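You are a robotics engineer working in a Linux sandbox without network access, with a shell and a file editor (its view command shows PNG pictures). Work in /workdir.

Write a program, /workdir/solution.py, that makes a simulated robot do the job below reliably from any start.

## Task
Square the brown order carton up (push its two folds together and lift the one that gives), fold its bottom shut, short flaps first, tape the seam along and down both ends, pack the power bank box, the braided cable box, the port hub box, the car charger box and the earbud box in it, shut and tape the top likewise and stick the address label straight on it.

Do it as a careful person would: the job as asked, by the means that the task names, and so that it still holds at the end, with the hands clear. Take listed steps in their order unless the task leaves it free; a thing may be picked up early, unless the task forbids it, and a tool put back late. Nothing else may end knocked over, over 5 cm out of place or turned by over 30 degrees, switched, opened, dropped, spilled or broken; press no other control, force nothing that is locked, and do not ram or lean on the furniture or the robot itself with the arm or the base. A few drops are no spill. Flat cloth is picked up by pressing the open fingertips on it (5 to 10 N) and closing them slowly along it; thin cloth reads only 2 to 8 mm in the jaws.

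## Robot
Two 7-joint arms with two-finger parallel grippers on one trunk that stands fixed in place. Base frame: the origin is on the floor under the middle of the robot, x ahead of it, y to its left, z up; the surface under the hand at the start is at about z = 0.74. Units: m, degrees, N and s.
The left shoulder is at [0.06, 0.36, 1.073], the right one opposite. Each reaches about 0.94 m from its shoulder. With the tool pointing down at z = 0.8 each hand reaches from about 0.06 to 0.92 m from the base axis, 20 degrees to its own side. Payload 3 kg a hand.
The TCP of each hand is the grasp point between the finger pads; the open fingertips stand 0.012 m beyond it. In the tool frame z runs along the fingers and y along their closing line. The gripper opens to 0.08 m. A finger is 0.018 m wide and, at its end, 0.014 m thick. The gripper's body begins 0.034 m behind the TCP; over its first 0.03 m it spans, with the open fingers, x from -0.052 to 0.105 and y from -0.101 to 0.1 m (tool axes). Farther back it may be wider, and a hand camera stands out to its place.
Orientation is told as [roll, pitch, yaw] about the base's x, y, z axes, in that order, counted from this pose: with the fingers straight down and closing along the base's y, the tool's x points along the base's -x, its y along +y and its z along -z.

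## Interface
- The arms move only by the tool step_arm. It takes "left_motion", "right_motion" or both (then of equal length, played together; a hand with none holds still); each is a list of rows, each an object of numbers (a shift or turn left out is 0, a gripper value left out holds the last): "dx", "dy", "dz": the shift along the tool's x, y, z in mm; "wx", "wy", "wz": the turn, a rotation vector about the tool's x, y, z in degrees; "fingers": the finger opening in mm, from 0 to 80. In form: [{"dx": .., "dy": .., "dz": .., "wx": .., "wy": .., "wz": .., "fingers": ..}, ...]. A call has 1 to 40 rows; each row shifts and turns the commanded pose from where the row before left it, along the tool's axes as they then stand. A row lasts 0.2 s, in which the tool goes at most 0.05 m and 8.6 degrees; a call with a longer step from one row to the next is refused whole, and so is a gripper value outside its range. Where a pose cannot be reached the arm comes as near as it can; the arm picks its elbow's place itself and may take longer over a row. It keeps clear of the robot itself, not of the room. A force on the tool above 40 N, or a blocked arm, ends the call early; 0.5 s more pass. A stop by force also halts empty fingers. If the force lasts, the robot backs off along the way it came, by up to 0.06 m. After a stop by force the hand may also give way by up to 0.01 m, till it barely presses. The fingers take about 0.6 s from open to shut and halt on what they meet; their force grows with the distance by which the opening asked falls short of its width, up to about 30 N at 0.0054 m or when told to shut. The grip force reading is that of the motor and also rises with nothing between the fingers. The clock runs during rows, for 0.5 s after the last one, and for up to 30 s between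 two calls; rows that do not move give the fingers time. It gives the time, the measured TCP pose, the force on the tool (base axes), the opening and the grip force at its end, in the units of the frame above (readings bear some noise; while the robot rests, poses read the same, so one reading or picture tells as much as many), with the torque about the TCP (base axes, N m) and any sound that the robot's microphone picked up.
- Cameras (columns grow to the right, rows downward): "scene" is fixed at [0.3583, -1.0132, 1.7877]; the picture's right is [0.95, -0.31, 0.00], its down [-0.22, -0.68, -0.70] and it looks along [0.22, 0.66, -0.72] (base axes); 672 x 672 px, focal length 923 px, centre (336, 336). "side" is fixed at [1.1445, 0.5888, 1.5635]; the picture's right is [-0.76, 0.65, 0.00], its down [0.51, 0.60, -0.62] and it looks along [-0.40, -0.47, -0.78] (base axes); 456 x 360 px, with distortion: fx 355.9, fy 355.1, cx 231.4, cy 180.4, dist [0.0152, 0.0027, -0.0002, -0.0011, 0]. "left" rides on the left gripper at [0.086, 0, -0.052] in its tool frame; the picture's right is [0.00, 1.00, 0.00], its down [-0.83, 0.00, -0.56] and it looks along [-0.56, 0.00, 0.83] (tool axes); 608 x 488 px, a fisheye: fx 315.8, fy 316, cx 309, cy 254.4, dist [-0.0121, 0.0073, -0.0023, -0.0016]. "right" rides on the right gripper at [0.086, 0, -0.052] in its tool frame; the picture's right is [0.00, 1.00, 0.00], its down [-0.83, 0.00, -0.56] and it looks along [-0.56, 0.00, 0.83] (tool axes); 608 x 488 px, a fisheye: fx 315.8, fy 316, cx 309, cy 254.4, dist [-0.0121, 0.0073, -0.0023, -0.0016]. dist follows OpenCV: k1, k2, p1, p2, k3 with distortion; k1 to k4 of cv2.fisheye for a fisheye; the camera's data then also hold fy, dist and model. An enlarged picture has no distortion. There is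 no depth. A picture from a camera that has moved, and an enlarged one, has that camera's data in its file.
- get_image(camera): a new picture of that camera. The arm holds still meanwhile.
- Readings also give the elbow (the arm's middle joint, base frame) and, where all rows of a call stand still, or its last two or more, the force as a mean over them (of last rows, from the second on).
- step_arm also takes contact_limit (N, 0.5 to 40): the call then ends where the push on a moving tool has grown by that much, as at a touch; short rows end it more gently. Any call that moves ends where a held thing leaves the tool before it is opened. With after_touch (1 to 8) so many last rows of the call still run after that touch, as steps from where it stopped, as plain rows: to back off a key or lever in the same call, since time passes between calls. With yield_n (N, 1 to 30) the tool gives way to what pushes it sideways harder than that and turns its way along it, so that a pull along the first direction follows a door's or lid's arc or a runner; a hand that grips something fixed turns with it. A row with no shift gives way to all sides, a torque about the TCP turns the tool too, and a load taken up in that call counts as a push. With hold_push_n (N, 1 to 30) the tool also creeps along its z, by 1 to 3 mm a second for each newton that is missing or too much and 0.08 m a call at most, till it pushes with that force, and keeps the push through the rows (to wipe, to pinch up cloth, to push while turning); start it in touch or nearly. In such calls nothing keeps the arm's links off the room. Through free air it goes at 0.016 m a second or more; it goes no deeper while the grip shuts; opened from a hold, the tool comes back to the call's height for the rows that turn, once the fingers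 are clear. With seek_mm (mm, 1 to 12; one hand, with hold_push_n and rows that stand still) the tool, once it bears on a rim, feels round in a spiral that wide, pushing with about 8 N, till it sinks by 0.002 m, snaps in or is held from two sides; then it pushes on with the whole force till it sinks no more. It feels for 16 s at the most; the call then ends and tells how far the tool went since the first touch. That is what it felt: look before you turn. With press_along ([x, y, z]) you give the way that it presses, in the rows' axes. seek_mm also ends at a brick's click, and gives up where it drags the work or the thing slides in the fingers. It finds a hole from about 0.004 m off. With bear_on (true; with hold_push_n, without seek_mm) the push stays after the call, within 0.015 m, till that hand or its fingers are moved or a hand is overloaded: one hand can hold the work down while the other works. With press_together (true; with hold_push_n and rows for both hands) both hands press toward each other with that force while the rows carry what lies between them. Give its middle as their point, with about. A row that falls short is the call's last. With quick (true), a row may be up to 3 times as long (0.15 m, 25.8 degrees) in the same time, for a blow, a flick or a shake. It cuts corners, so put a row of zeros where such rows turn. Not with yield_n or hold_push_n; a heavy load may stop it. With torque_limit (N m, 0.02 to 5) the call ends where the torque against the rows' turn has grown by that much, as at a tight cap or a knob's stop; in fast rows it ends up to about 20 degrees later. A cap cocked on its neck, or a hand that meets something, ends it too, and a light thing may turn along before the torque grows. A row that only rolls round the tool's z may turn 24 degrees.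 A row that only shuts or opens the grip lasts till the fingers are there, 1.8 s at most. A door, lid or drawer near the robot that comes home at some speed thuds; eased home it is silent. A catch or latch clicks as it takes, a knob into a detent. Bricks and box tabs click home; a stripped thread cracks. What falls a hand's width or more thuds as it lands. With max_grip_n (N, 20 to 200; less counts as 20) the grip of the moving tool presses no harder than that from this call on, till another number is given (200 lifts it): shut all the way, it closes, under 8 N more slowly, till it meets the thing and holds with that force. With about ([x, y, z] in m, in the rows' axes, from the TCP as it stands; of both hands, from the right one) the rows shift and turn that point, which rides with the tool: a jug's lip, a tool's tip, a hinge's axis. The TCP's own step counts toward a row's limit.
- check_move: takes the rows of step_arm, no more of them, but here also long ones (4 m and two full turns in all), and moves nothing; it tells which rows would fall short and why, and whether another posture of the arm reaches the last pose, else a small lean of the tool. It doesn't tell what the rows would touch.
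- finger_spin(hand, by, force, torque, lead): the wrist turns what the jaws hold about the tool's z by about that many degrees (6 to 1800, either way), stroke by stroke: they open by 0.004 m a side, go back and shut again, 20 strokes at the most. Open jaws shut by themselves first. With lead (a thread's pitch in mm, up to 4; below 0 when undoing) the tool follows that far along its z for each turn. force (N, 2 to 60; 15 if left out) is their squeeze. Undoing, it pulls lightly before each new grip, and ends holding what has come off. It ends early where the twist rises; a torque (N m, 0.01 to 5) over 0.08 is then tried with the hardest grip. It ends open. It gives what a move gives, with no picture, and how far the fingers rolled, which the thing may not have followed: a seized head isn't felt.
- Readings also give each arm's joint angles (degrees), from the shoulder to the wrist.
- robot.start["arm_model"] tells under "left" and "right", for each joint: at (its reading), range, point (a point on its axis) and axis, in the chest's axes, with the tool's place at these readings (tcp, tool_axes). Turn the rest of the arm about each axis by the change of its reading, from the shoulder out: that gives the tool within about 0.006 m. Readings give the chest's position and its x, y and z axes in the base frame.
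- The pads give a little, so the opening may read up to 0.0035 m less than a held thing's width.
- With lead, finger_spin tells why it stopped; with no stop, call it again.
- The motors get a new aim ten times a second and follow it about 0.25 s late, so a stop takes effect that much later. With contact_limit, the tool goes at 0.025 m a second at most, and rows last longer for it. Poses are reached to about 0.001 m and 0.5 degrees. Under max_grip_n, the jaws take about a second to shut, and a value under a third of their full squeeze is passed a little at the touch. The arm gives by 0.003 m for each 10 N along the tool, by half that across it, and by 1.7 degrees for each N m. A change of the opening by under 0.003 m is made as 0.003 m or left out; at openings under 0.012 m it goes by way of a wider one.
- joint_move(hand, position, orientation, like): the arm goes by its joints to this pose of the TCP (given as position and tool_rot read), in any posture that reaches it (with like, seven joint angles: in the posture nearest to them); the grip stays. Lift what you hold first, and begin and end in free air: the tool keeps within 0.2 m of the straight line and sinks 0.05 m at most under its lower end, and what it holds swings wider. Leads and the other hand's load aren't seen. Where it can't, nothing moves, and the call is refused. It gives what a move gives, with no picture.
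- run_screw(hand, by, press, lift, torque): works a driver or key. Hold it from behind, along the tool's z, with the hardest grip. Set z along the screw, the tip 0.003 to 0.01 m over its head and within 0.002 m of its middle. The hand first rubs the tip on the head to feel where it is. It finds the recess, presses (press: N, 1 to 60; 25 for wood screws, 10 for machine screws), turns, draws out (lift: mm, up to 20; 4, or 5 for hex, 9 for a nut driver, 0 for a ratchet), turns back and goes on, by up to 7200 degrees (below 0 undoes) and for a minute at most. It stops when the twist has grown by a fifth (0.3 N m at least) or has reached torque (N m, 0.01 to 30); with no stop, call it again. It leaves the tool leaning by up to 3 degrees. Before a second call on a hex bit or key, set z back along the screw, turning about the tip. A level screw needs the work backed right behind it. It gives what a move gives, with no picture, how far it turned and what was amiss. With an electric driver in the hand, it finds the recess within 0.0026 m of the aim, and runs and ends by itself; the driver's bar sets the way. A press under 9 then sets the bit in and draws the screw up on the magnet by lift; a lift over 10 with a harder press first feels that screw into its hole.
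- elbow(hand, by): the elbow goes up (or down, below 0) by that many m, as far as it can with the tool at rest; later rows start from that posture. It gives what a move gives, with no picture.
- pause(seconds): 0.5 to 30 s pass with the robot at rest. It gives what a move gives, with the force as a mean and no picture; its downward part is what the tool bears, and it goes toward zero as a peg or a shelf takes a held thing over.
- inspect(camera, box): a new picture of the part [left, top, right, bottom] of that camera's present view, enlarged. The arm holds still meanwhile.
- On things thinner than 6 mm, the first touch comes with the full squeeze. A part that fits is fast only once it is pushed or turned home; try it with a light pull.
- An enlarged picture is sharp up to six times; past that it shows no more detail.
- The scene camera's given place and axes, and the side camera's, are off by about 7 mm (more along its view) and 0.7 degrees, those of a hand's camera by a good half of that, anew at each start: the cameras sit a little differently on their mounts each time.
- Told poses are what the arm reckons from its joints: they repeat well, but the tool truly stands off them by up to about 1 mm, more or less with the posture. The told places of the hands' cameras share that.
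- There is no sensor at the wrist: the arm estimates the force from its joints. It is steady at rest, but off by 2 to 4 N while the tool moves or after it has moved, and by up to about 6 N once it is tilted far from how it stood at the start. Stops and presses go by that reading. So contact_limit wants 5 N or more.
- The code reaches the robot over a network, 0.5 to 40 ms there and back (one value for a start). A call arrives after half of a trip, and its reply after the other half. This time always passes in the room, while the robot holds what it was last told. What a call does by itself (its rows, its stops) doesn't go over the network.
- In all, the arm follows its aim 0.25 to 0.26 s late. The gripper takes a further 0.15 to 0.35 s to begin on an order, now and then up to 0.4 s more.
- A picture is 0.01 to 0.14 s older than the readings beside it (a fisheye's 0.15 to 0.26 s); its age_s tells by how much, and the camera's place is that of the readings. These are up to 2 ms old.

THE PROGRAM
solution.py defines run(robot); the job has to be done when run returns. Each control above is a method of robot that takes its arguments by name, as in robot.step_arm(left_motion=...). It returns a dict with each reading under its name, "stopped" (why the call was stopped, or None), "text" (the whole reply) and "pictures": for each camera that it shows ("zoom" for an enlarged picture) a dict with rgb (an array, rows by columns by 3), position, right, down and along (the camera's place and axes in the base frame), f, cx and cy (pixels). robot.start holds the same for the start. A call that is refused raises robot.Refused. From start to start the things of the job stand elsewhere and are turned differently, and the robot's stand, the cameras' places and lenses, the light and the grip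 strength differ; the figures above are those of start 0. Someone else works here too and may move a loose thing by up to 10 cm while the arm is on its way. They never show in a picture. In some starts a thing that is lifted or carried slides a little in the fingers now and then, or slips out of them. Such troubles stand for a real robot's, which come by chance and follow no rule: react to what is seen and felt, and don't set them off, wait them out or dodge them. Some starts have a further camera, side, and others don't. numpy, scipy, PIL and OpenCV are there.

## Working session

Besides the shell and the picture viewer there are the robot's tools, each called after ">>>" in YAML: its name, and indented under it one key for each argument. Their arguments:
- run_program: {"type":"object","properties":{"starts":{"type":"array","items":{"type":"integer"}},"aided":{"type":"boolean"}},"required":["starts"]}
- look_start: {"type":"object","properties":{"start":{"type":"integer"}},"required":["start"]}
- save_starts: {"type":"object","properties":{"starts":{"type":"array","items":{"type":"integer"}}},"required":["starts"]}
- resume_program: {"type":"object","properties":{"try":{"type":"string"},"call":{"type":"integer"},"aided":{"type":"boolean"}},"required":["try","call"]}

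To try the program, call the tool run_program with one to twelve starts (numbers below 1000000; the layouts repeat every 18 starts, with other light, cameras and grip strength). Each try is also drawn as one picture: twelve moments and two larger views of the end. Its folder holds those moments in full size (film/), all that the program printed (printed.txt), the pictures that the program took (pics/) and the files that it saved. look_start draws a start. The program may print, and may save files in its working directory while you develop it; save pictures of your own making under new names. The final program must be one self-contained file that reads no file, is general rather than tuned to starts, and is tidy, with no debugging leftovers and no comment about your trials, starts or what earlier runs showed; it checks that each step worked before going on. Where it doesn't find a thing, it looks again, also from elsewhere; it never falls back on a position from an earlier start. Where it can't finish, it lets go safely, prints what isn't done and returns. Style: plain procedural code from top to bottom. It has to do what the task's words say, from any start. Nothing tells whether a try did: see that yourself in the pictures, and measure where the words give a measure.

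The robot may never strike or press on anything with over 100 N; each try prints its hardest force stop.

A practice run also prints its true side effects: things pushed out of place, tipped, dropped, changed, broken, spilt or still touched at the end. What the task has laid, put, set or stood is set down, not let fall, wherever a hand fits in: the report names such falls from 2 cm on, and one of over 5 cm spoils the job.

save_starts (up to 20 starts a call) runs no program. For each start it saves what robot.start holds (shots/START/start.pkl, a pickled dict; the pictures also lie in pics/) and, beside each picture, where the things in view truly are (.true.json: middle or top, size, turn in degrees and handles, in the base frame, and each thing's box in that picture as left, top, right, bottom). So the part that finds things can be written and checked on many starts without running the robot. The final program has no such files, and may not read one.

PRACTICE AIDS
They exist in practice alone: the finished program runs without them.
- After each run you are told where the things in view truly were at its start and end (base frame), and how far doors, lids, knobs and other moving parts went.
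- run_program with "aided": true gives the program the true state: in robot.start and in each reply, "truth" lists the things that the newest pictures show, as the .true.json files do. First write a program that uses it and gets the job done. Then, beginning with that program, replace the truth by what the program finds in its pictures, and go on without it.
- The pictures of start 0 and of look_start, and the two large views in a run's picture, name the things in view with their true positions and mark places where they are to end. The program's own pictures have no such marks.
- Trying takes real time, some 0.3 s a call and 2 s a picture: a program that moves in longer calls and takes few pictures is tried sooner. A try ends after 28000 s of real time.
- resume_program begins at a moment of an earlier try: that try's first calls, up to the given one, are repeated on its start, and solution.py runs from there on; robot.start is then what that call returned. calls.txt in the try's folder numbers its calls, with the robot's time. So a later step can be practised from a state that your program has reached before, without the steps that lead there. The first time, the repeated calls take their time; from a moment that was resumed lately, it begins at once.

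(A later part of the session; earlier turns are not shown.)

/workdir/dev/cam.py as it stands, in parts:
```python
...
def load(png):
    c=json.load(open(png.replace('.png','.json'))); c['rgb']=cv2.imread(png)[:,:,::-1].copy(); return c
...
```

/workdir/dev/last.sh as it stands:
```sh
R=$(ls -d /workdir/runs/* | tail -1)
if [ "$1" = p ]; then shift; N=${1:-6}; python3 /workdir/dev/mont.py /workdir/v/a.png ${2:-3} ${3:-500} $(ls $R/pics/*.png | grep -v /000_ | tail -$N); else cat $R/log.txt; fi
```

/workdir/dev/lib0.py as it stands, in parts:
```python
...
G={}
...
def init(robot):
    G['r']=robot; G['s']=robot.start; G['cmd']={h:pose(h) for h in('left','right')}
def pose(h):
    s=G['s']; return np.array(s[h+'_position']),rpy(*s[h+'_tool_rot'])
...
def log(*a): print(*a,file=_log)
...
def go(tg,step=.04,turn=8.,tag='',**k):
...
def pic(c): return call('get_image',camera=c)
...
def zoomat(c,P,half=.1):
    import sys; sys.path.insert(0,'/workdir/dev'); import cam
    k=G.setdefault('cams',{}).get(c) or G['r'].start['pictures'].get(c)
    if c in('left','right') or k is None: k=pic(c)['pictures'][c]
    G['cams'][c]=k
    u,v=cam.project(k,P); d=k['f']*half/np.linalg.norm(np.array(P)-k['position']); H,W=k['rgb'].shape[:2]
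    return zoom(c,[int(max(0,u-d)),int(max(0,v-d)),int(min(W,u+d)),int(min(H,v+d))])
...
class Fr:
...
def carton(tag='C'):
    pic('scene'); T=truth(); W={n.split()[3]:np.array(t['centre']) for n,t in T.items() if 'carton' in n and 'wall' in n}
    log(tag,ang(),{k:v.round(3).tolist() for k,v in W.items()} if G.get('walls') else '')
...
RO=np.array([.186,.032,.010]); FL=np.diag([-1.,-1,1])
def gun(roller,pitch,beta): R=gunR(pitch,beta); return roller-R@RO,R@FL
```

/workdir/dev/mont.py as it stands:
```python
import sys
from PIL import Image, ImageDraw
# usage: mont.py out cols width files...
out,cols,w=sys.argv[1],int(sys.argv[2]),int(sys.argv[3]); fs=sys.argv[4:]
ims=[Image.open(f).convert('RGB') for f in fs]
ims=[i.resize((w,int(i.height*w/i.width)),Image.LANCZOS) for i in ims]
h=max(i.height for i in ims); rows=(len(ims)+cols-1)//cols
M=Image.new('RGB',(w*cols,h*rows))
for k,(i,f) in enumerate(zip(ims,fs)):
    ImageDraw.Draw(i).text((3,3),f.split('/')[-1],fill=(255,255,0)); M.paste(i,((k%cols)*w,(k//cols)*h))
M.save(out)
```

```bash
cd /workdir; sh dev/last.sh | cut -c1-700; sh dev/last.sh p 6 3 520
```

```text
[('power bank box', {'name': 'power bank box', 'centre': [0.825, 0.285, 0.758], 'size': [0.135, 0.058, 0.036], 'yaw': 1.0, 'tilt': 0, 'foot_top_z': [0.74, 0.776]}), ('braided cable box', {'name': 'braided cable box', 'centre': [0.83, 0.372, 0.753], 'size': [0.14, 0.05, 0.026], 'yaw': -1.0, 'tilt': 0, 'foot_top_z': [0.74, 0.766]}), ('port hub box', {'name': 'port hub box', 'centre': [0.81, -0.28, 0.754], 'size': [0.1, 0.052, 0.028], 'yaw': 1.0, 'tilt': 0, 'foot_top_z': [0.74, 0.768]}), ('car charger box', {'name': 'car charger box', 'centre': [0.68, 0.372, 0.758], 'size': [0.088, 0.045, 0.036], 'yaw': -2.0, 'tilt': 0, 'foot_top_z': [0.74, 0.776]}), ('earbud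 box', {'name': 'earbud box', 'centr
#2 [] t=192.1 stop=None bB=90.0 bW=92.1 fB=90.0 lB=89.7 lT=0.0 lW=87.9 rB=89.7 C=[0.587, -0.055, 0.881] y-52.0 t90
    r [0.6647, -0.4589, 0.7816] [0.0, 0.2, 92.1] F [-0.9, 0.8, 1.2] w 0.0454 0.1 q [-8, 37, 0, 111, 0, 31, -101]
#3 [grip] t=193.2 stop=None bB=90.0 bW=92.1 fB=90.0 lB=89.7 lT=0.0 lW=87.9 rB=89.7 C=[0.587, -0.055, 0.881] y-52.0 t90
    r [0.6644, -0.4586, 0.7809] [0.0, 0.2, 92.1] F [0.2, 0.3, 2.0] w 0.022 26.1 q [-8, 37, 0, 112, 0, 30, -101]
#4 [] t=195.1 stop=None bB=90.0 bW=92.1 fB=90.0 lB=89.7 lT=0.0 lW=87.9 rB=89.7 C=[0.587, -0.055, 0.881] y-52.0 t90
    r [0.6648, -0.4595, 0.9993] [-0.1, 0.6, 92.1] F [-0.7, 1.4, -2.9] w 0.022 26.1 q [-9, 15, 0, 109, 0, 55, -100]
#6 [] t=199.2 stop=None bB=90.0 bW=92.1 fB=90.0 lB=89.7 lT=0.0 lW=87.9 rB=89.7 C=[0.587, -0.055, 0.881] y-52.0 t90
    r [0.6606, -0.3006, 1.1205] [0.3, 0.4, -39.7] F [-1.7, -1.0, -3.4] w 0.022 26.2 q [6, 8, -1, 101, 0, 71, 44]
[ 0.8038 -0.1996  1.1425]
#7 [jm] t=203.3 stop=None bB=90.0 bW=92.1 fB=90.0 lB=89.7 lT=0.0 lW=87.9 rB=89.7 C=[0.587, -0.055, 0.881] y-52.0 t90
    r [0.8038, -0.1997, 1.1429] [-87.7, 84.8, 130.2] F [-1.9, -0.4, -4.8] w 0.022 25.5 q [-21, 23, 34, 100, 128, 34, 36]
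#10 [] t=204.8 stop=None bB=90.0 bW=92.1 fB=90.0 lB=89.7 lT=0.0 lW=87.9 rB=89.7 C=[0.587, -0.055, 0.881] y-52.0 t90
    r [0.808, -0.2046, 1.046] [-89.9, 75.4, 128.0] F [-0.6, -0.3, -4.1] w 0.022 26.0 q [-22, 32, 33, 102, 131, 41, 35]
```

View /workdir/v/a.png

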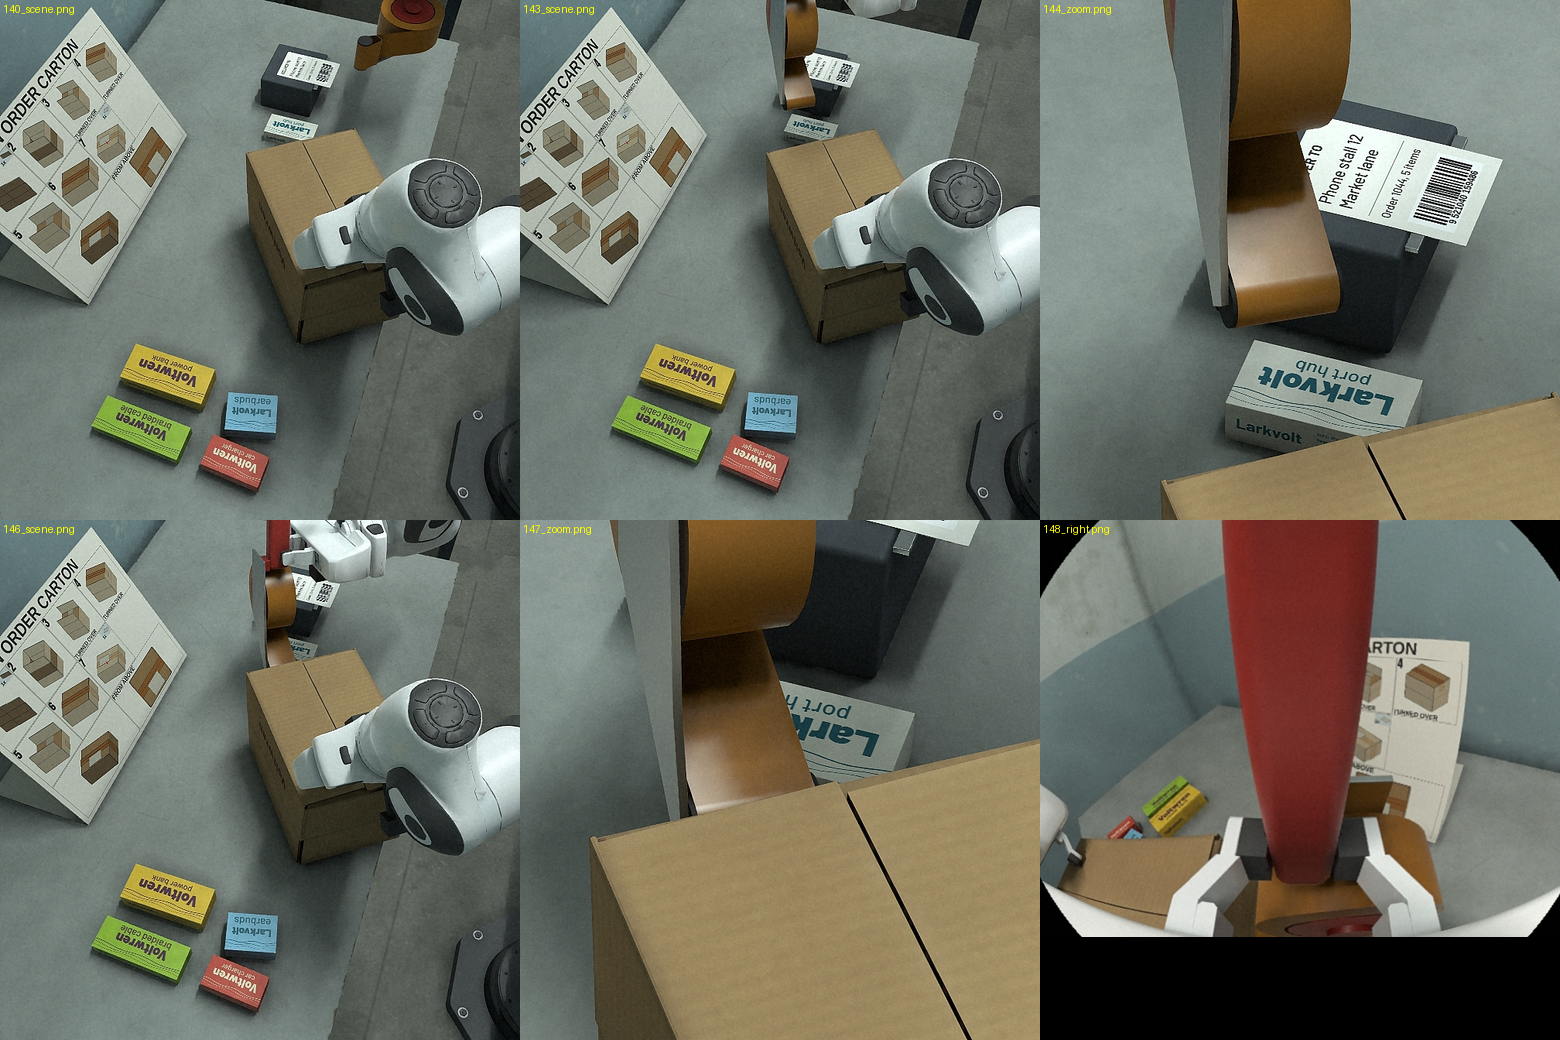

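```bash
cd /workdir; cat > dev/e1.py <<'E'
def roller():
    p,R=pose('right'); return p+R@FL@RO
def main(robot):
    init(robot); G['q']=0; G['hands']=['right']
    F=Fr((.659,.002),52)
    def st(): log('   roller',F.M.T@(roller()-F.c),'F',F.M.T@np.array(G['s']['right_ft_force']),'M',F.M.T@np.array(G['s']['right_moment']))
    G['cmd']['right']=gun(F.p(.175,0,.875),55,52)
    for u in(.155,.15,.145,.14,.135,.13):
        go({'right':gun(F.p(u,0,.875),55,52)},step=.005); st()
        if (F.M.T@np.array(G['s']['right_ft_force']))[0]>5: break
    carton()
    for z in(.89,.905,.92):
        go({'right':gun(F.p(u,0,z),55,52)},step=.005); st()
    carton()
    for a in(30,60,90):
        r=u-.1337
        go({'right':gun(F.p(.1337+r*np.cos(np.radians(a)),0,.933+r*np.sin(np.radians(a))),55-a/3,52)},step=.005); st()
    for uu in(.11,.08,.04):
        go({'right':gun(F.p(uu,0,.933+r),25,52)},step=.005); st()
    carton(); zoomat('scene',F.p(.1,0,.93),.1); pic('right')
E
cat dev/lib0.py dev/e1.py > solution.py
```

```text
(no output)
```

>>> resume_program:
  try: "041_start11"
  call: 113
  aided: true

```text
start 11: the program ran to its end; ended at 224 s after 21 calls; force stops 0; side effects: order carton back bottom is still touched; order carton front bottom is still touched; order gun is still touched; picture: runs/042_start11/film.png
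truly, at the start (base frame, m): brown order carton middle [0.73, 0.09, 0.742], turned -90.0 degrees; power bank box middle [0.825, 0.285, 0.758], turned 1.0 degrees; brown order carton inside top [0.685, 0.09, 0.833], turned -90.0 degrees; braided cable box middle [0.83, 0.372, 0.753], turned -1.0 degrees; port hub box middle [0.81, -0.28, 0.754], turned 1.0 degrees; car charger box middle [0.68, 0.372, 0.758], turned -2.0 degrees; earbud box middle [0.685, 0.285, 0.759], turned 2.0 degrees; address label middle [0.815, -0.405, 0.815], turned -90.0 degrees; brown order carton left bottom flap middle [0.638, 0.13, 0.749], turned to 0.0 degrees (shut 90.0, open 0.0); brown order carton back bottom flap middle [0.634, -0.09, 0.752], turned to 0.0 degrees (shut 90.0, open 0.0); brown order carton right bottom flap middle [0.638, -0.13, 0.745], turned to -0.0 degrees (shut 90.0, open 0.0); brown order carton front bottom flap middle [0.634, 0.09, 0.742], turned to 0.0 degrees (shut 90.0, open 0.0); brown order carton back wall middle [0.73, -0.09, 0.752], turned to 178.0 degrees (shut 90.0, open 0.0); brown order carton left wall middle [0.73, 0.13, 0.749], turned to 2.0 degrees (shut 90.0, open 0.0); brown order carton back top flap middle [0.826, -0.09, 0.752], turned to 0.0 degrees (shut 90.0, open 0.0); red tape gun middle [0.646, -0.416, 0.769], turned 92.0 degrees
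truly, at the end (base frame, m): brown order carton middle [0.587, -0.055, 0.881], turned -52.0 degrees; power bank box middle [0.825, 0.285, 0.758], turned 1.0 degrees; brown order carton inside top [0.659, 0.002, 0.926], turned -52.0 degrees; braided cable box middle [0.83, 0.372, 0.753], turned -1.0 degrees; port hub box middle [0.81, -0.28, 0.754], turned 1.0 degrees; car charger box middle [0.68, 0.372, 0.758], turned -2.0 degrees; earbud box middle [0.681, 0.299, 0.759], turned 16.0 degrees; address label middle [0.815, -0.405, 0.815], turned -90.0 degrees; brown order carton left bottom flap middle [0.606, 0.067, 0.928], turned to 90.0 degrees (shut 90.0, open 0.0); red tape gun middle [0.7, -0.043, 1.093], turned -47.0 degrees; brown order carton left wall middle [0.579, 0.103, 0.881], turned to 88.0 degrees (shut 90.0, open 0.0); brown order carton front bottom flap middle [0.623, -0.026, 0.932], turned to 90.3 degrees (shut 90.0, open 0.0); brown order carton back bottom flap middle [0.699, 0.026, 0.932], turned to 90.3 degrees (shut 90.0, open 0.0); brown order carton back wall middle [0.735, 0.055, 0.881], turned to 92.0 degrees (shut 90.0, open 0.0); brown order carton left top flap middle [0.579, 0.103, 0.789], turned to 0.0 degrees (shut 90.0, open 0.0); brown order carton right bottom flap middle [0.715, -0.067, 0.928], turned to 90.0 degrees (shut 90.0, open 0.0)
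truly, parts that move: brown order carton left bottom flap turns from 90 (shut) to 0 (open) degrees: 0 at the start, 0 to 90 on the way, 90 at the end; brown order carton back bottom flap turns from 90 (shut) to 0 (open) degrees: 0 at the start, 0 to 90.3 on the way, 90.3 at the end; brown order carton right bottom flap turns from 90 (shut) to 0 (open) degrees: -0 at the start, -0 to 90 on the way, 90 at the end; brown order carton front bottom flap turns from 90 (shut) to 0 (open) degrees: 0 at the start, 0 to 90.3 on the way, 90.3 at the end; brown order carton back wall turns from 90 (shut) to 0 (open) degrees: 178 at the start, 91.9 to 178 on the way, 92 at the end; brown order carton left wall turns from 90 (shut) to 0 (open) degrees: 2 at the start, 2 to 88.1 on the way, 88 at the end; brown order carton back top flap turns from 90 (shut) to 0 (open) degrees: 0 at the start, 0 to 0.1 on the way, 0.1 at the end; brown order carton right wall turns from 90 (shut) to 0 (open) degrees: 88.1 at the start, 87.9 to 88.1 on the way, 87.9 at the end
```

```bash
cd /workdir; sh dev/last.sh | cut -c1-200; sh dev/last.sh p 6 3 520
```

```text
#1 [] t=206.2 stop=None bB=90.0 bW=92.1 fB=90.0 lB=89.7 lT=0.0 lW=87.9 rB=89.7 C=[0.587, -0.055, 0.881] y-52.0 t90
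    r [0.795, -0.1885, 1.0466] [-89.5, 75.1, 128.4] F [-1.8, -1.2, -5.2] w 0.022 26.2
   roller [ 0.1551 -0.0004  0.8751] F [-0.1626 -2.1572 -5.2   ] M [ 0.2751  0.2546 -0.03  ]
#2 [] t=206.9 stop=None bB=90.0 bW=92.1 fB=90.0 lB=89.7 lT=0.0 lW=87.9 rB=89.7 C=[0.587, -0.055, 0.881] y-52.0 t90
    r [0.7923, -0.1848, 1.0468] [-89.4, 75.1, 128.5] F [-0.8, -1.3, -3.8] w 0.022 25.8
   roller [ 0.1505 -0.0003  0.8753] F [ 0.5319 -1.4308 -3.8   ] M [0.0655 0.2788 0.06  ]
#3 [] t=207.6 stop=None bB=90.0 bW=92.1 fB=90.0 lB=89.7 lT=0.0 lW=87.9 rB=89.7 C=[0.587, -0.055, 0.881] y-52.0 t90
    r [0.789, -0.182, 1.046] [-89.5, 75.9, 128.1] F [0.9, -3.7, -3.5] w 0.022 26.1
   roller [ 0.1487 -0.0007  0.8734] F [ 3.4697 -1.5687 -3.5   ] M [ 0.1066 -0.1721  0.    ]
#4 [] t=208.3 stop=None bB=90.0 bW=92.1 fB=90.0 lB=89.7 lT=0.0 lW=87.9 rB=89.7 C=[0.587, -0.055, 0.881] y-52.0 t90
    r [0.7872, -0.1798, 1.0471] [-89.3, 76.6, 128.1] F [1.3, -4.6, -2.3] w 0.022 25.7
   roller [ 0.1481 -0.0006  0.8736] F [ 4.4252 -1.8076 -2.3   ] M [ 0.0357 -0.5228 -0.18  ]
#5 [] t=209.0 stop=None bB=90.0 bW=92.1 fB=90.0 lB=89.7 lT=0.0 lW=87.9 rB=89.7 C=[0.587, -0.055, 0.881] y-52.0 t90
    r [0.7843, -0.1754, 1.047] [-89.4, 76.6, 128.0] F [1.2, -4.2, -3.0] w 0.0223 26.1
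   roller [ 0.1428 -0.0001  0.8735] F [ 4.0484 -1.6402 -3.    ] M [ 0.047 -0.557 -0.18 ]
#6 [] t=209.7 stop=None bB=90.0 bW=92.1 fB=90.0 lB=89.7 lT=0.0 lW=87.9 rB=89.7 C=[0.587, -0.055, 0.881] y-52.0 t90
    r [0.7812, -0.1711, 1.0473] [-89.4, 76.6, 128.1] F [1.5, -4.6, -2.3] w 0.023 26.2
   roller [ 0.1375 -0.0001  0.8738] F [ 4.5483 -1.65   -2.3   ] M [-0.0424 -0.5253 -0.18  ]
C bB=90.0 bW=92.1 fB=90.0 lB=89.7 lT=0.0 lW=87.9 rB=89.7 C=[0.587, -0.055, 0.881] y-52.0 t90 
#8 [] t=210.8 stop=None bB=90.0 bW=92.1 fB=90.0 lB=89.7 lT=0.0 lW=87.9 rB=89.7 C=[0.587, -0.055, 0.882] y-52.0 t90
    r [0.7809, -0.1711, 1.0616] [-89.1, 76.5, 128.5] F [1.6, -4.2, -3.7] w 0.023 26.3
     ['heard: rip']
   roller [ 0.137  -0.0007  0.8882] F [ 4.2947 -1.325  -3.7   ] M [-0.0397 -0.4893 -0.14  ]
#9 [] t=211.9 stop=None bB=90.0 bW=92.1 fB=90.0 lB=89.7 lT=0.0 lW=87.9 rB=89.7 C=[0.587, -0.055, 0.882] y-52.0 t90
    r [0.7809, -0.1716, 1.0766] [-89.1, 76.4, 128.4] F [2.5, -2.7, -3.3] w 0.023 26.2
   roller [ 0.1371 -0.0008  0.9033] F [ 3.6668  0.3077 -3.3   ] M [-0.0702 -0.4147 -0.23  ]
#10 [] t=213.1 stop=None bB=90.0 bW=92.1 fB=90.0 lB=89.7 lT=0.0 lW=87.9 rB=89.7 C=[0.587, -0.054, 0.882] y-52.0 t90
    r [0.7803, -0.1713, 1.0909] [-88.9, 76.5, 128.6] F [2.4, -3.9, -3.5] w 0.023 25.9
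     ['heard: rip']
   roller [ 0.1368 -0.0013  0.9175] F [ 4.5508 -0.5099 -3.5   ] M [-0.0562 -0.413  -0.22  ]
C bB=90.0 bW=92.1 fB=90.0 lB=89.7 lT=0.0 lW=87.9 rB=89.7 C=[0.587, -0.054, 0.882] y-52.0 t90 
#12 [] t=215.2 stop=None bB=90.0 bW=92.1 fB=90.0 lB=89.7 lT=0.0 lW=87.9 rB=89.7 C=[0.587, -0.055, 0.881] y-52.0 t90
    r [0.762, -0.1474, 1.1138] [-90.5, 86.0, 127.3] F [2.0, -4.4, -3.0] w 0.023 26.3
   roller [ 0.1363 -0.0005  0.9305] F [ 4.6986 -1.1329 -3.    ] M [ 0.111  -0.5563 -0.15  ]
#13 [] t=217.1 stop=None bB=90.0 bW=92.1 fB=90.0 lB=89.7 lT=0.0 lW=87.9 rB=89.7 C=[0.587, -0.055, 0.881] y-52.0 t90
    r [0.7423, -0.1221, 1.1181] [90.6, 84.1, -51.6] F [1.5, -4.0, -2.4] w 0.023 26.3
   roller [ 0.1364 -0.0005  0.9298] F [ 4.0755 -1.2806 -2.4   ] M [ 0.1879 -0.3118 -0.18  ]
#14 [] t=219.0 stop=None bB=90.0 bW=92.1 fB=90.0 lB=89.7 lT=0.0 lW=87.9 rB=89.7 C=[0.587, -0.055, 0.881] y-52.0 t90
    r [0.7235, -0.097, 1.1176] [90.5, 74.4, -51.9] F [1.7, -2.4, -1.5] w 0.023 26.3
   roller [0.137  0.0002 0.9299] F [ 2.9379 -0.138  -1.5   ] M [ 0.1042 -0.0941 -0.14  ]
#15 [] t=220.5 stop=None bB=90.0 bW=92.1 fB=90.0 lB=89.7 lT=0.0 lW=87.9 rB=89.7 C=[0.587, -0.055, 0.881] y-52.0 t90
    r [0.7096, -0.0791, 1.1189] [90.3, 73.3, -52.0] F [2.5, -4.0, 0.7] w 0.0248 26.0
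     ['heard: rip']
   roller [0.1179 0.0001 0.9316] F [ 4.6912 -0.4926  0.7   ] M [ 0.0081 -0.7043 -0.14  ]
#16 [] t=222.2 stop=None bB=90.3 bW=92.0 fB=90.0 lB=90.0 lT=0.0 lW=88.0 rB=90.0 C=[0.587, -0.055, 0.881] y-52.0 t90
    r [0.6905, -0.0539, 1.1213] [91.7, 73.2, -50.6] F [1.3, -2.6, 8.2] w 0.0274 26.5
   roller [0.0866 0.0019 0.9341] F [ 2.8492 -0.5763  8.2   ] M [ 0.0389 -0.6649 -0.05  ]
#17 [] t=224.3 stop=None bB=90.3 bW=92.0 fB=90.3 lB=90.0 lT=0.0 lW=88.0 rB=90.0 C=[0.587, -0.055, 0.881] y-52.0 t90
    r [0.6654, -0.0215, 1.1223] [92.0, 73.6, -50.1] F [0.2, -0.8, 6.8] w 0.0274 26.5
     ['heard: rip']
   roller [0.0442 0.0024 0.9349] F [ 0.7535 -0.3349  6.8   ] M [ 0.1736 -0.4275 -0.1   ]
C bB=90.3 bW=92.0 fB=90.3 lB=90.0 lT=0.0 lW=88.0 rB=90.0 C=[0.587, -0.055, 0.881] y-52.0 t90 
```

View /workdir/v/a.png

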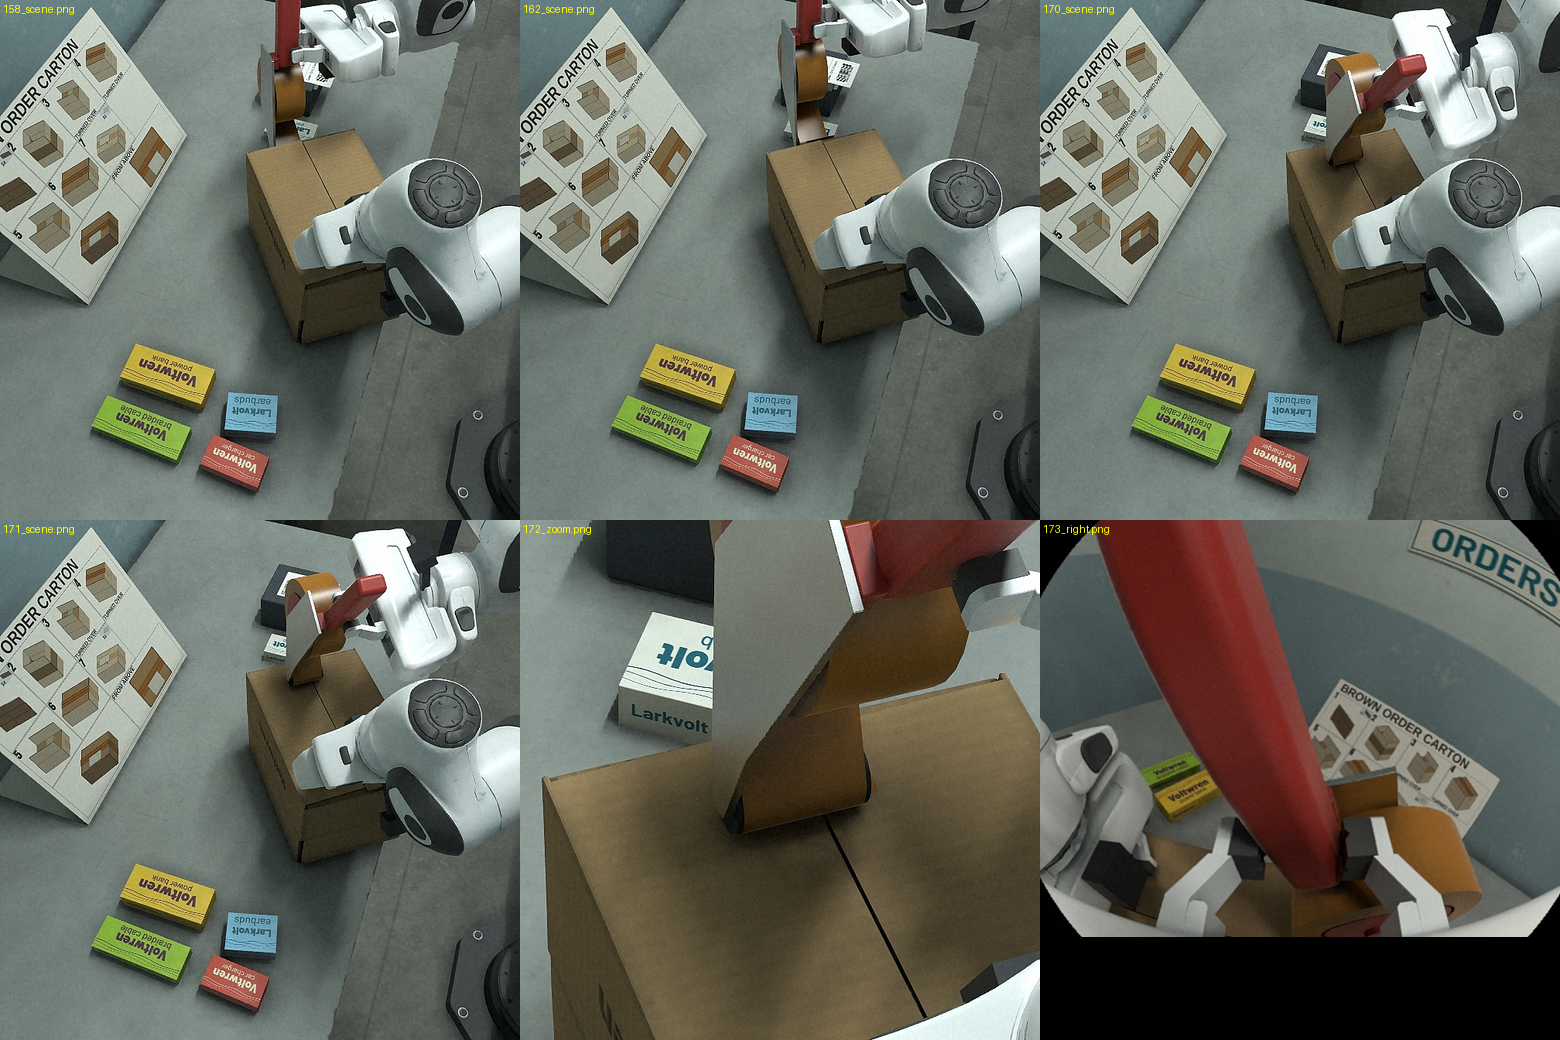

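```bash
cd /workdir; cat >> dev/lib0.py <<'E'
def roller():
    p,R=pose('right'); return p+R@FL@RO
def st(F): log('   roller',F.M.T@(roller()-F.c),'F',F.M.T@np.array(G['s']['right_ft_force']),'M',F.M.T@np.array(G['s']['right_moment']))
E
cat > dev/e1.py <<'E'
def main(robot):
    init(robot); G['q']=0; G['hands']=['right']
    F=Fr((.659,.002),52)
    for z in(.945,.96,.99):
        go({'right':gun(F.p(.06,0,z),25,52)},step=.005); st(F)
    carton(); zoomat('scene',F.p(.1,0,.93),.1); pic('right'); zoomat('side',F.p(.1,0,.93),.1)
    go({'right':gun(F.p(.03,0,1.02),45,52)},step=.005); st(F)
    carton(); zoomat('scene',F.p(.1,0,.93),.1); pic('right'); zoomat('side',F.p(.1,0,.93),.1)
E
cat dev/lib0.py dev/e1.py > solution.py; python3 -c "
import json;print(json.load(open('shots/11/pics/000_side.json')))"
```

```text
{'position': [0.0934, -1.1176, 2.0221], 'right': [0.8688, -0.4951, 0.0], 'down': [-0.3277, -0.5751, -0.7496], 'along': [0.3711, 0.6513, -0.6619], 'f': 480.6, 'cx': 231.4, 'cy': 180.4, 'fy': 479.6, 'dist': [0.0152, 0.0027, -0.0002, -0.0011, 0], 'model': 'radial', 'age_s': 0.115}
```

>>> resume_program:
  try: "042_start11"
  call: 134
  aided: true

```text
start 11: the program ran to its end; ended at 231 s after 14 calls; force stops 0; side effects: order carton back bottom is still touched; order carton front bottom is still touched; order gun is still touched; picture: runs/043_start11/film.png
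truly, at the start (base frame, m): brown order carton middle [0.73, 0.09, 0.742], turned -90.0 degrees; power bank box middle [0.825, 0.285, 0.758], turned 1.0 degrees; brown order carton inside top [0.685, 0.09, 0.833], turned -90.0 degrees; braided cable box middle [0.83, 0.372, 0.753], turned -1.0 degrees; port hub box middle [0.81, -0.28, 0.754], turned 1.0 degrees; car charger box middle [0.68, 0.372, 0.758], turned -2.0 degrees; earbud box middle [0.685, 0.285, 0.759], turned 2.0 degrees; address label middle [0.815, -0.405, 0.815], turned -90.0 degrees; brown order carton left bottom flap middle [0.638, 0.13, 0.749], turned to 0.0 degrees (shut 90.0, open 0.0); brown order carton back bottom flap middle [0.634, -0.09, 0.752], turned to 0.0 degrees (shut 90.0, open 0.0); brown order carton right bottom flap middle [0.638, -0.13, 0.745], turned to -0.0 degrees (shut 90.0, open 0.0); brown order carton front bottom flap middle [0.634, 0.09, 0.742], turned to 0.0 degrees (shut 90.0, open 0.0); brown order carton back wall middle [0.73, -0.09, 0.752], turned to 178.0 degrees (shut 90.0, open 0.0); brown order carton left wall middle [0.73, 0.13, 0.749], turned to 2.0 degrees (shut 90.0, open 0.0); brown order carton back top flap middle [0.826, -0.09, 0.752], turned to 0.0 degrees (shut 90.0, open 0.0); red tape gun middle [0.646, -0.416, 0.769], turned 92.0 degrees
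truly, at the end (base frame, m): brown order carton middle [0.587, -0.055, 0.881], turned -52.0 degrees; power bank box middle [0.825, 0.285, 0.758], turned 1.0 degrees; brown order carton inside top [0.659, 0.002, 0.926], turned -52.0 degrees; braided cable box middle [0.83, 0.372, 0.753], turned -1.0 degrees; port hub box middle [0.81, -0.28, 0.754], turned 1.0 degrees; car charger box middle [0.68, 0.372, 0.758], turned -2.0 degrees; earbud box middle [0.681, 0.299, 0.759], turned 16.0 degrees; address label middle [0.815, -0.405, 0.815], turned -90.0 degrees; brown order carton left bottom flap middle [0.606, 0.067, 0.928], turned to 90.0 degrees (shut 90.0, open 0.0); red tape gun middle [0.72, -0.069, 1.151], turned 112.0 degrees; brown order carton left wall middle [0.579, 0.103, 0.881], turned to 88.0 degrees (shut 90.0, open 0.0); brown order carton front bottom flap middle [0.623, -0.026, 0.932], turned to 90.2 degrees (shut 90.0, open 0.0); brown order carton back bottom flap middle [0.699, 0.026, 0.932], turned to 90.2 degrees (shut 90.0, open 0.0); brown order carton back wall middle [0.735, 0.055, 0.881], turned to 92.0 degrees (shut 90.0, open 0.0); brown order carton left top flap middle [0.579, 0.103, 0.789], turned to 0.0 degrees (shut 90.0, open 0.0); brown order carton right bottom flap middle [0.715, -0.067, 0.928], turned to 90.0 degrees (shut 90.0, open 0.0)
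truly, parts that move: brown order carton left bottom flap turns from 90 (shut) to 0 (open) degrees: 0 at the start, 0 to 90 on the way, 90 at the end; brown order carton back bottom flap turns from 90 (shut) to 0 (open) degrees: 0 at the start, 0 to 90.3 on the way, 90.2 at the end; brown order carton right bottom flap turns from 90 (shut) to 0 (open) degrees: -0 at the start, -0 to 90 on the way, 90 at the end; brown order carton front bottom flap turns from 90 (shut) to 0 (open) degrees: 0 at the start, 0 to 90.3 on the way, 90.2 at the end; brown order carton back wall turns from 90 (shut) to 0 (open) degrees: 178 at the start, 92 to 178 on the way, 92 at the end; brown order carton left wall turns from 90 (shut) to 0 (open) degrees: 2 at the start, 2 to 88 on the way, 88 at the end; brown order carton back top flap turns from 90 (shut) to 0 (open) degrees: 0 at the start, 0 to 0 on the way, 0 at the end; brown order carton left top flap turns from 90 (shut) to 0 (open) degrees: 0 at the start, 0 to 0 on the way, 0 at the end
```

```bash
cd /workdir; sh dev/last.sh | cut -c1-200; sh dev/last.sh p 9 3 520
```

```text
#1 [] t=225.9 stop=None bB=90.3 bW=92.0 fB=90.3 lB=90.0 lT=0.0 lW=88.0 rB=90.0 C=[0.587, -0.055, 0.881] y-52.0 t90
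    r [0.6779, -0.0394, 1.1287] [88.7, 75.7, -53.4] F [-0.5, -1.4, 2.6] w 0.0252 25.9
   roller [ 0.0592 -0.0017  0.9405] F [ 0.7954 -1.2559  2.6   ] M [ 0.0534 -0.0291 -0.12  ]
#2 [] t=227.0 stop=None bB=90.3 bW=92.0 fB=90.3 lB=90.0 lT=0.0 lW=88.0 rB=90.0 C=[0.587, -0.055, 0.881] y-52.0 t90
    r [0.6777, -0.0393, 1.1416] [87.7, 76.4, -54.4] F [-2.6, -0.7, -4.0] w 0.022 26.2
     ['heard: rip']
   roller [ 0.0567 -0.0025  0.9532] F [-1.0491 -2.4798 -4.    ] M [ 0.1076  0.2839 -0.34  ]
#3 [] t=228.7 stop=None bB=90.2 bW=92.0 fB=90.2 lB=90.0 lT=0.0 lW=88.0 rB=90.0 C=[0.587, -0.055, 0.881] y-52.0 t90
    r [0.6784, -0.0396, 1.172] [87.7, 76.4, -54.4] F [-1.8, -1.0, -5.1] w 0.022 26.4
   roller [ 0.0573 -0.0021  0.9836] F [-0.3202 -2.0341 -5.1   ] M [ 0.1684  0.4268 -0.14  ]
C bB=90.2 bW=92.0 fB=90.2 lB=90.0 lT=0.0 lW=88.0 rB=90.0 C=[0.587, -0.055, 0.881] y-52.0 t90 
#10 [] t=231.1 stop=None bB=90.2 bW=92.0 fB=90.2 lB=90.0 lT=0.0 lW=88.0 rB=90.0 C=[0.587, -0.055, 0.881] y-52.0 t90
    r [0.7015, -0.068, 1.1964] [-84.3, 83.9, 133.7] F [-0.6, 0.3, -4.6] w 0.022 26.2
   roller [ 0.0298 -0.0016  1.0147] F [-0.6058 -0.2881 -4.6   ] M [ 0.0892  0.2603 -0.07  ]
C bB=90.2 bW=92.0 fB=90.2 lB=90.0 lT=0.0 lW=88.0 rB=90.0 C=[0.587, -0.055, 0.881] y-52.0 t90 
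```

View /workdir/v/a.png

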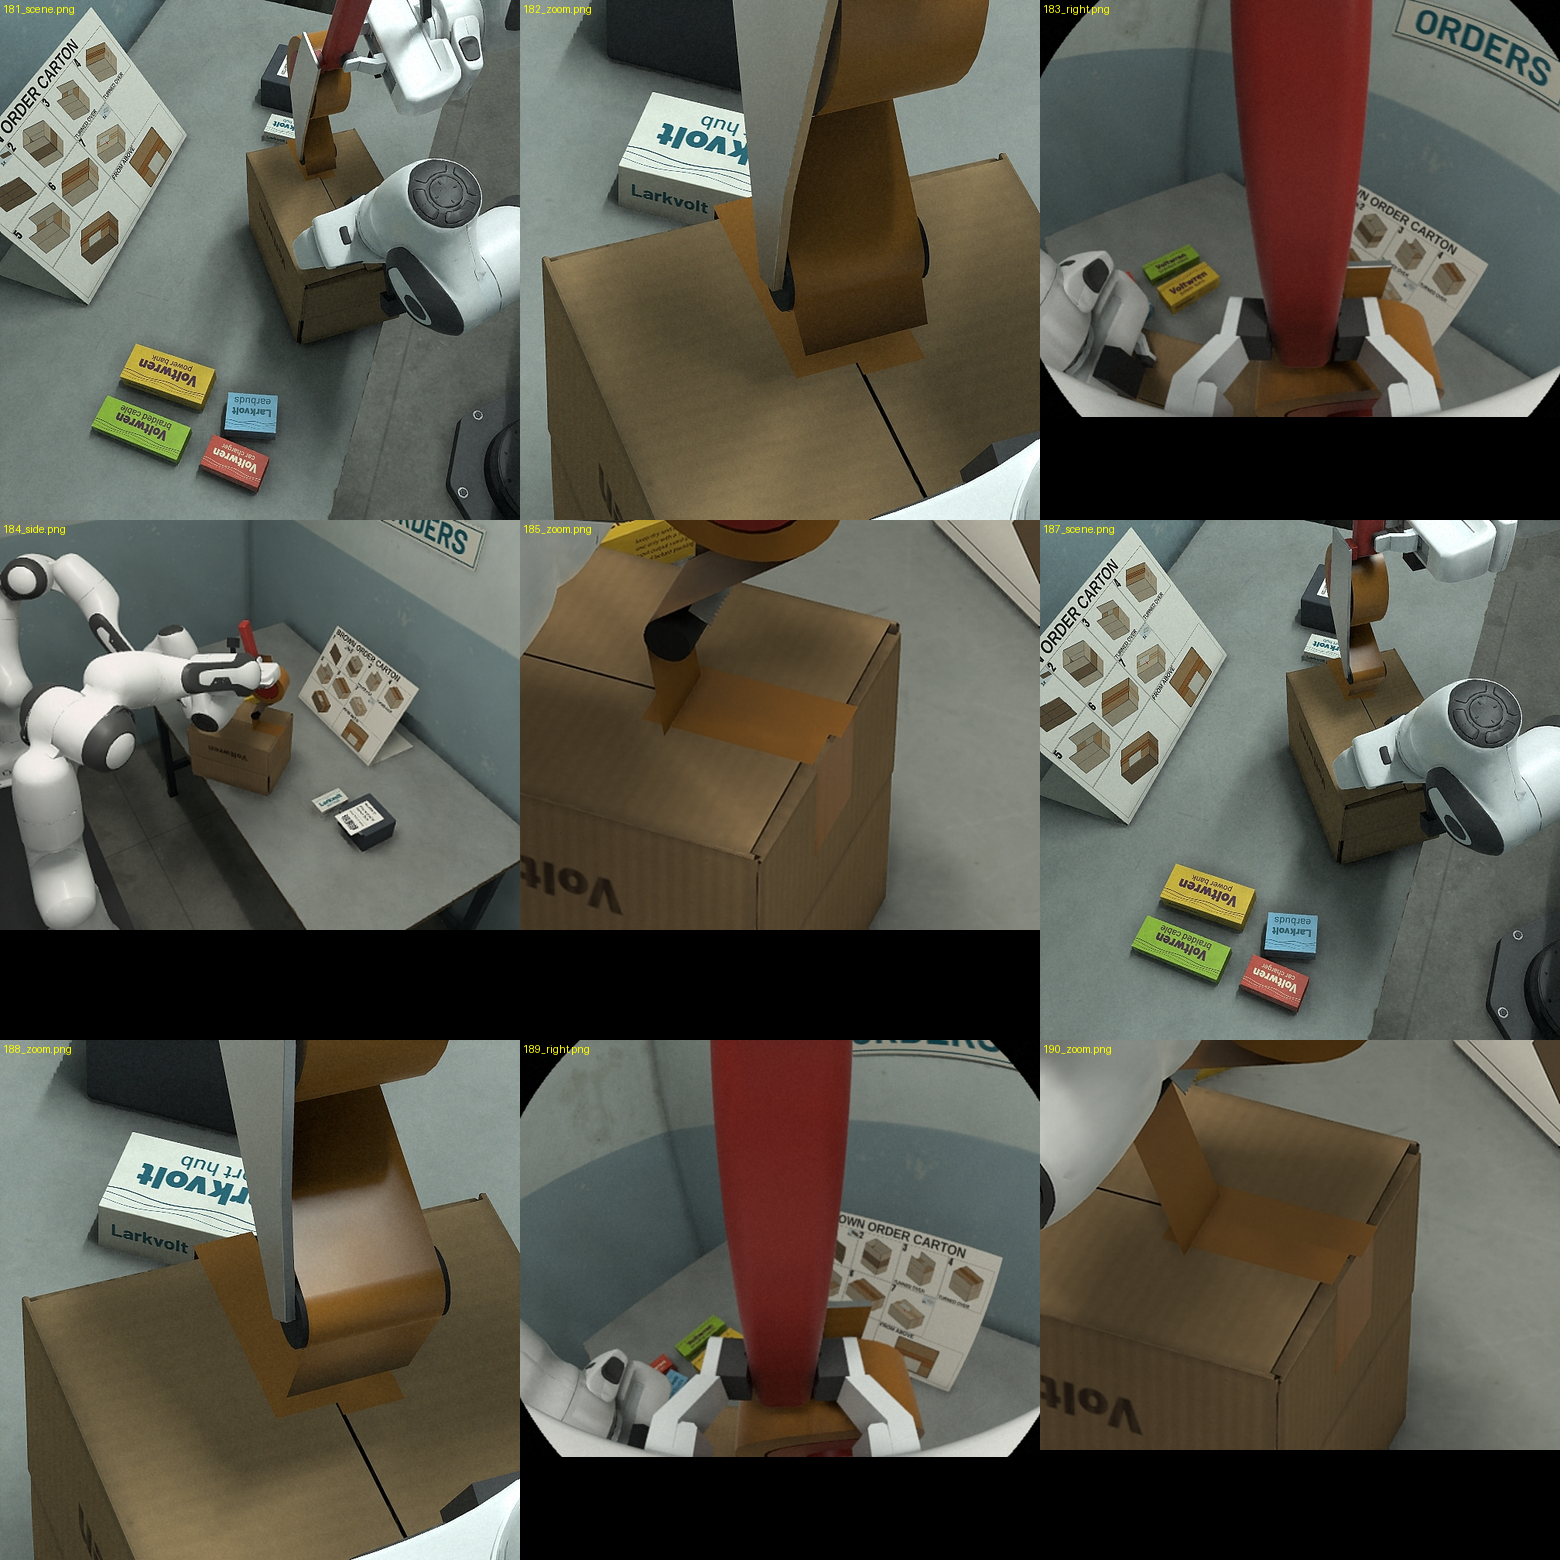

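```bash
cd /workdir
cat dev/reach.py dev/kin.py; cat dev/cam.py
```

```text
import sys; sys.path.insert(0,'/workdir/dev')
src=open('/workdir/dev/lib0.py').read().replace("_log=open('log.txt','a',buffering=1) if __name__!='__main__' else None","_log=None"); exec(src)
SH={'left':np.array([.06,.36,1.073]),'right':np.array([.06,-.36,1.073])}
def reach(h,p,R):
    d=p-.21*R[:,2]-SH[h]; a=d@R[:,2]; r=np.linalg.norm(d-a*R[:,2]); return np.hypot(a,r-.088)
RO=np.array([.186,.032,.010]); FL=np.diag([-1.,-1,1])
def gun(roller,pitch,beta): R=gunR(pitch,beta); return roller-R@RO,R@FL
if __name__=='__main__':
    import kin
    print('fail',reach('right',np.array([.7729,-.1128,1.061]),rpy(14.6,-7.4,68.2)), reach('right',np.array([0.7688, -0.0891, 1.0313]),rpy(14.7, -3.5, 55.5)))
    for b in (45,55,65,75,90):
        F=Fr((.67,0),b); o=[]
        for t in (0,-10): o.append(reach('right',F.p(.165,.02,1.05),F.R((0,-1),(t,0))))
        o.append(reach('right',*short(F,1,50,.06,15)))
        o.append(reach('left',F.p(-.07,.085,1.05),F.R((-1,0))))
        o.append(reach('left',F.p(.028,0,.94),F.R((0,-1),(-16,30))))
        o.append(reach('left',F.p(.028,.02,1.04),F.R((0,-1),(-16,30))))
        g=[kin.sols('right',*gun(F.p(u,0,z),pi,b),n=10) for u,z,pi in((.15,.87,55),(.13,.95,20),(-.15,.87,-25))]
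        print(b,np.round(o,3),[x[0].round().astype(int).tolist() if x else None for x in g])
import numpy as np, pickle
from scipy.spatial.transform import Rotation as Rot
ST=pickle.load(open('/workdir/shots/11/start.pkl','rb'))
CH=np.array(ST['chest position'])
def rodr(a,t):
    K=np.array([[0,-a[2],a[1]],[a[2],0,-a[0]],[-a[1],a[0],0]]); return np.eye(3)+np.sin(t)*K+(1-np.cos(t))*K@K
ARM={h:{k:np.array(v,float) for k,v in m.items()} for h,m in ST['arm_model'].items()}
for m in ARM.values(): m['axis']/=np.linalg.norm(m['axis'],axis=1)[:,None]
def fk(h,q):
    m=ARM[h]; R=np.eye(3); t=np.zeros(3); P=[];A=[]
    for i in range(7):
        P.append(R@m['point'][i]+t+CH); A.append(R@m['axis'][i])
        S=rodr(m['axis'][i],np.radians(q[i]-m['at'][i])); t=t+R@(m['point'][i]-S@m['point'][i]); R=R@S
    return R@m['tcp']+t+CH, R@m['tool_axes'].T, np.array(P), np.array(A)
def ik(h,p,R,q0,it=60,center=.0,margin=3):
    m=ARM[h]; lo,hi=m['range'].T; q=np.array(q0,float)
    for k in range(it):
        x,S,P,A=fk(h,q); e=np.r_[p-x,.3*Rot.from_matrix(R@S.T).as_rotvec()]
        J=np.r_[np.cross(A,x-P).T,.3*A.T]
        free=np.ones(7,bool)
        for _ in range(3):
            Jf=J*free; Ji=Jf.T@np.linalg.inv(Jf@Jf.T+1e-4*np.eye(6)); d=Ji@e
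            if center and k<it-10:
                z=-center*((2*q-lo-hi)/(hi-lo))**3*free; d=d+z-Ji@(Jf@z)
            n=q+np.degrees(d); bad=free&(((n<lo+margin)&(d<0)&(q<=lo+margin+1e-6))|((n>hi-margin)&(d>0)&(q>=hi-margin-1e-6)))
            if not bad.any(): break
            free&=~bad
        d*=min(1,.4/(abs(d).max()+1e-9)); q=np.clip(q+np.degrees(d),lo+margin,hi-margin)
        if np.linalg.norm(e)<2e-4 and not(center and k<it-10): break
    return q,np.linalg.norm(e)
def sols(h,p,R,n=20,seed=0):
    lo,hi=ARM[h]['range'].T; rg=np.random.default_rng(seed); out=[]
    for _ in range(n):
        q0=lo+(hi-lo)*(.15+.7*rg.random(7)); q0[0]*=.5; q0[2]*=.5; q0[1]=abs(q0[1])*.5
        q,e=ik(h,p,R,q0,60,.3)
        if e<1e-3 and all(abs(q-o).max()>25 for o in out): out.append(q)
    return sorted(out,key=lambda q:-np.minimum(q-lo,hi-q).min())
import numpy as np, cv2, json
def load(png):
    c=json.load(open(png.replace('.png','.json'))); c['rgb']=cv2.imread(png)[:,:,::-1].copy(); return c
def basis(c):
    M=np.column_stack([c['right'],c['down'],c['along']]).astype(float); u,_,v=np.linalg.svd(M); return u@v
def project(c,P):
    P=np.asarray(P,float); q=(P-np.array(c['position']))@basis(c); m=c.get('model')
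    if m=='fisheye':
        r=np.hypot(q[...,0],q[...,1])+1e-12; t=np.arctan2(r,q[...,2]); k=c['dist']; t2=t*t
        s=t*(1+t2*(k[0]+t2*(k[1]+t2*(k[2]+t2*k[3]))))/r; x,y=q[...,0]*s,q[...,1]*s
    else:
        x,y=q[...,0]/q[...,2],q[...,1]/q[...,2]
        if m:
            k=c['dist']; r2=x*x+y*y; s=1+r2*(k[0]+r2*(k[1]+r2*k[4]))
            x,y=x*s+2*k[2]*x*y+k[3]*(r2+2*x*x),y*s+k[2]*(r2+2*y*y)+2*k[3]*x*y
    return np.stack([c['cx']+c['f']*x,c['cy']+c.get('fy',c['f'])*y],-1)
def ray(c,uv):
    uv=np.asarray(uv,float); x=(uv[...,0]-c['cx'])/c['f']; y=(uv[...,1]-c['cy'])/c.get('fy',c['f']); m=c.get('model')
    if m=='fisheye':
        d=np.hypot(x,y)+1e-12; t=d.copy(); k=c['dist']
        for _ in range(8):
            t2=t*t; t=d/(1+t2*(k[0]+t2*(k[1]+t2*(k[2]+t2*k[3]))))
        q=np.stack([x/d*np.sin(t),y/d*np.sin(t),np.cos(t)],-1)
    else: q=np.stack([x,y,np.ones_like(x)],-1)
    q=q@basis(c).T; return q/np.linalg.norm(q,axis=-1,keepdims=True)
def onz(c,uv,z):
    r=ray(c,uv); p=np.array(c['position']); return p+r*((z-p[2])/r[...,2])[...,None]
def ortho(c,x0,x1,y0,y1,z,res):
    X,Y=np.meshgrid(np.arange(x1,x0,-res),np.arange(y1,y0,-res),indexing='ij')
    uv=project(c,np.stack([X,Y,np.full_like(X,z)],-1)).astype(np.float32)
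    return cv2.remap(c['rgb'],uv[...,0]-.5,uv[...,1]-.5,cv2.INTER_LINEAR)
```

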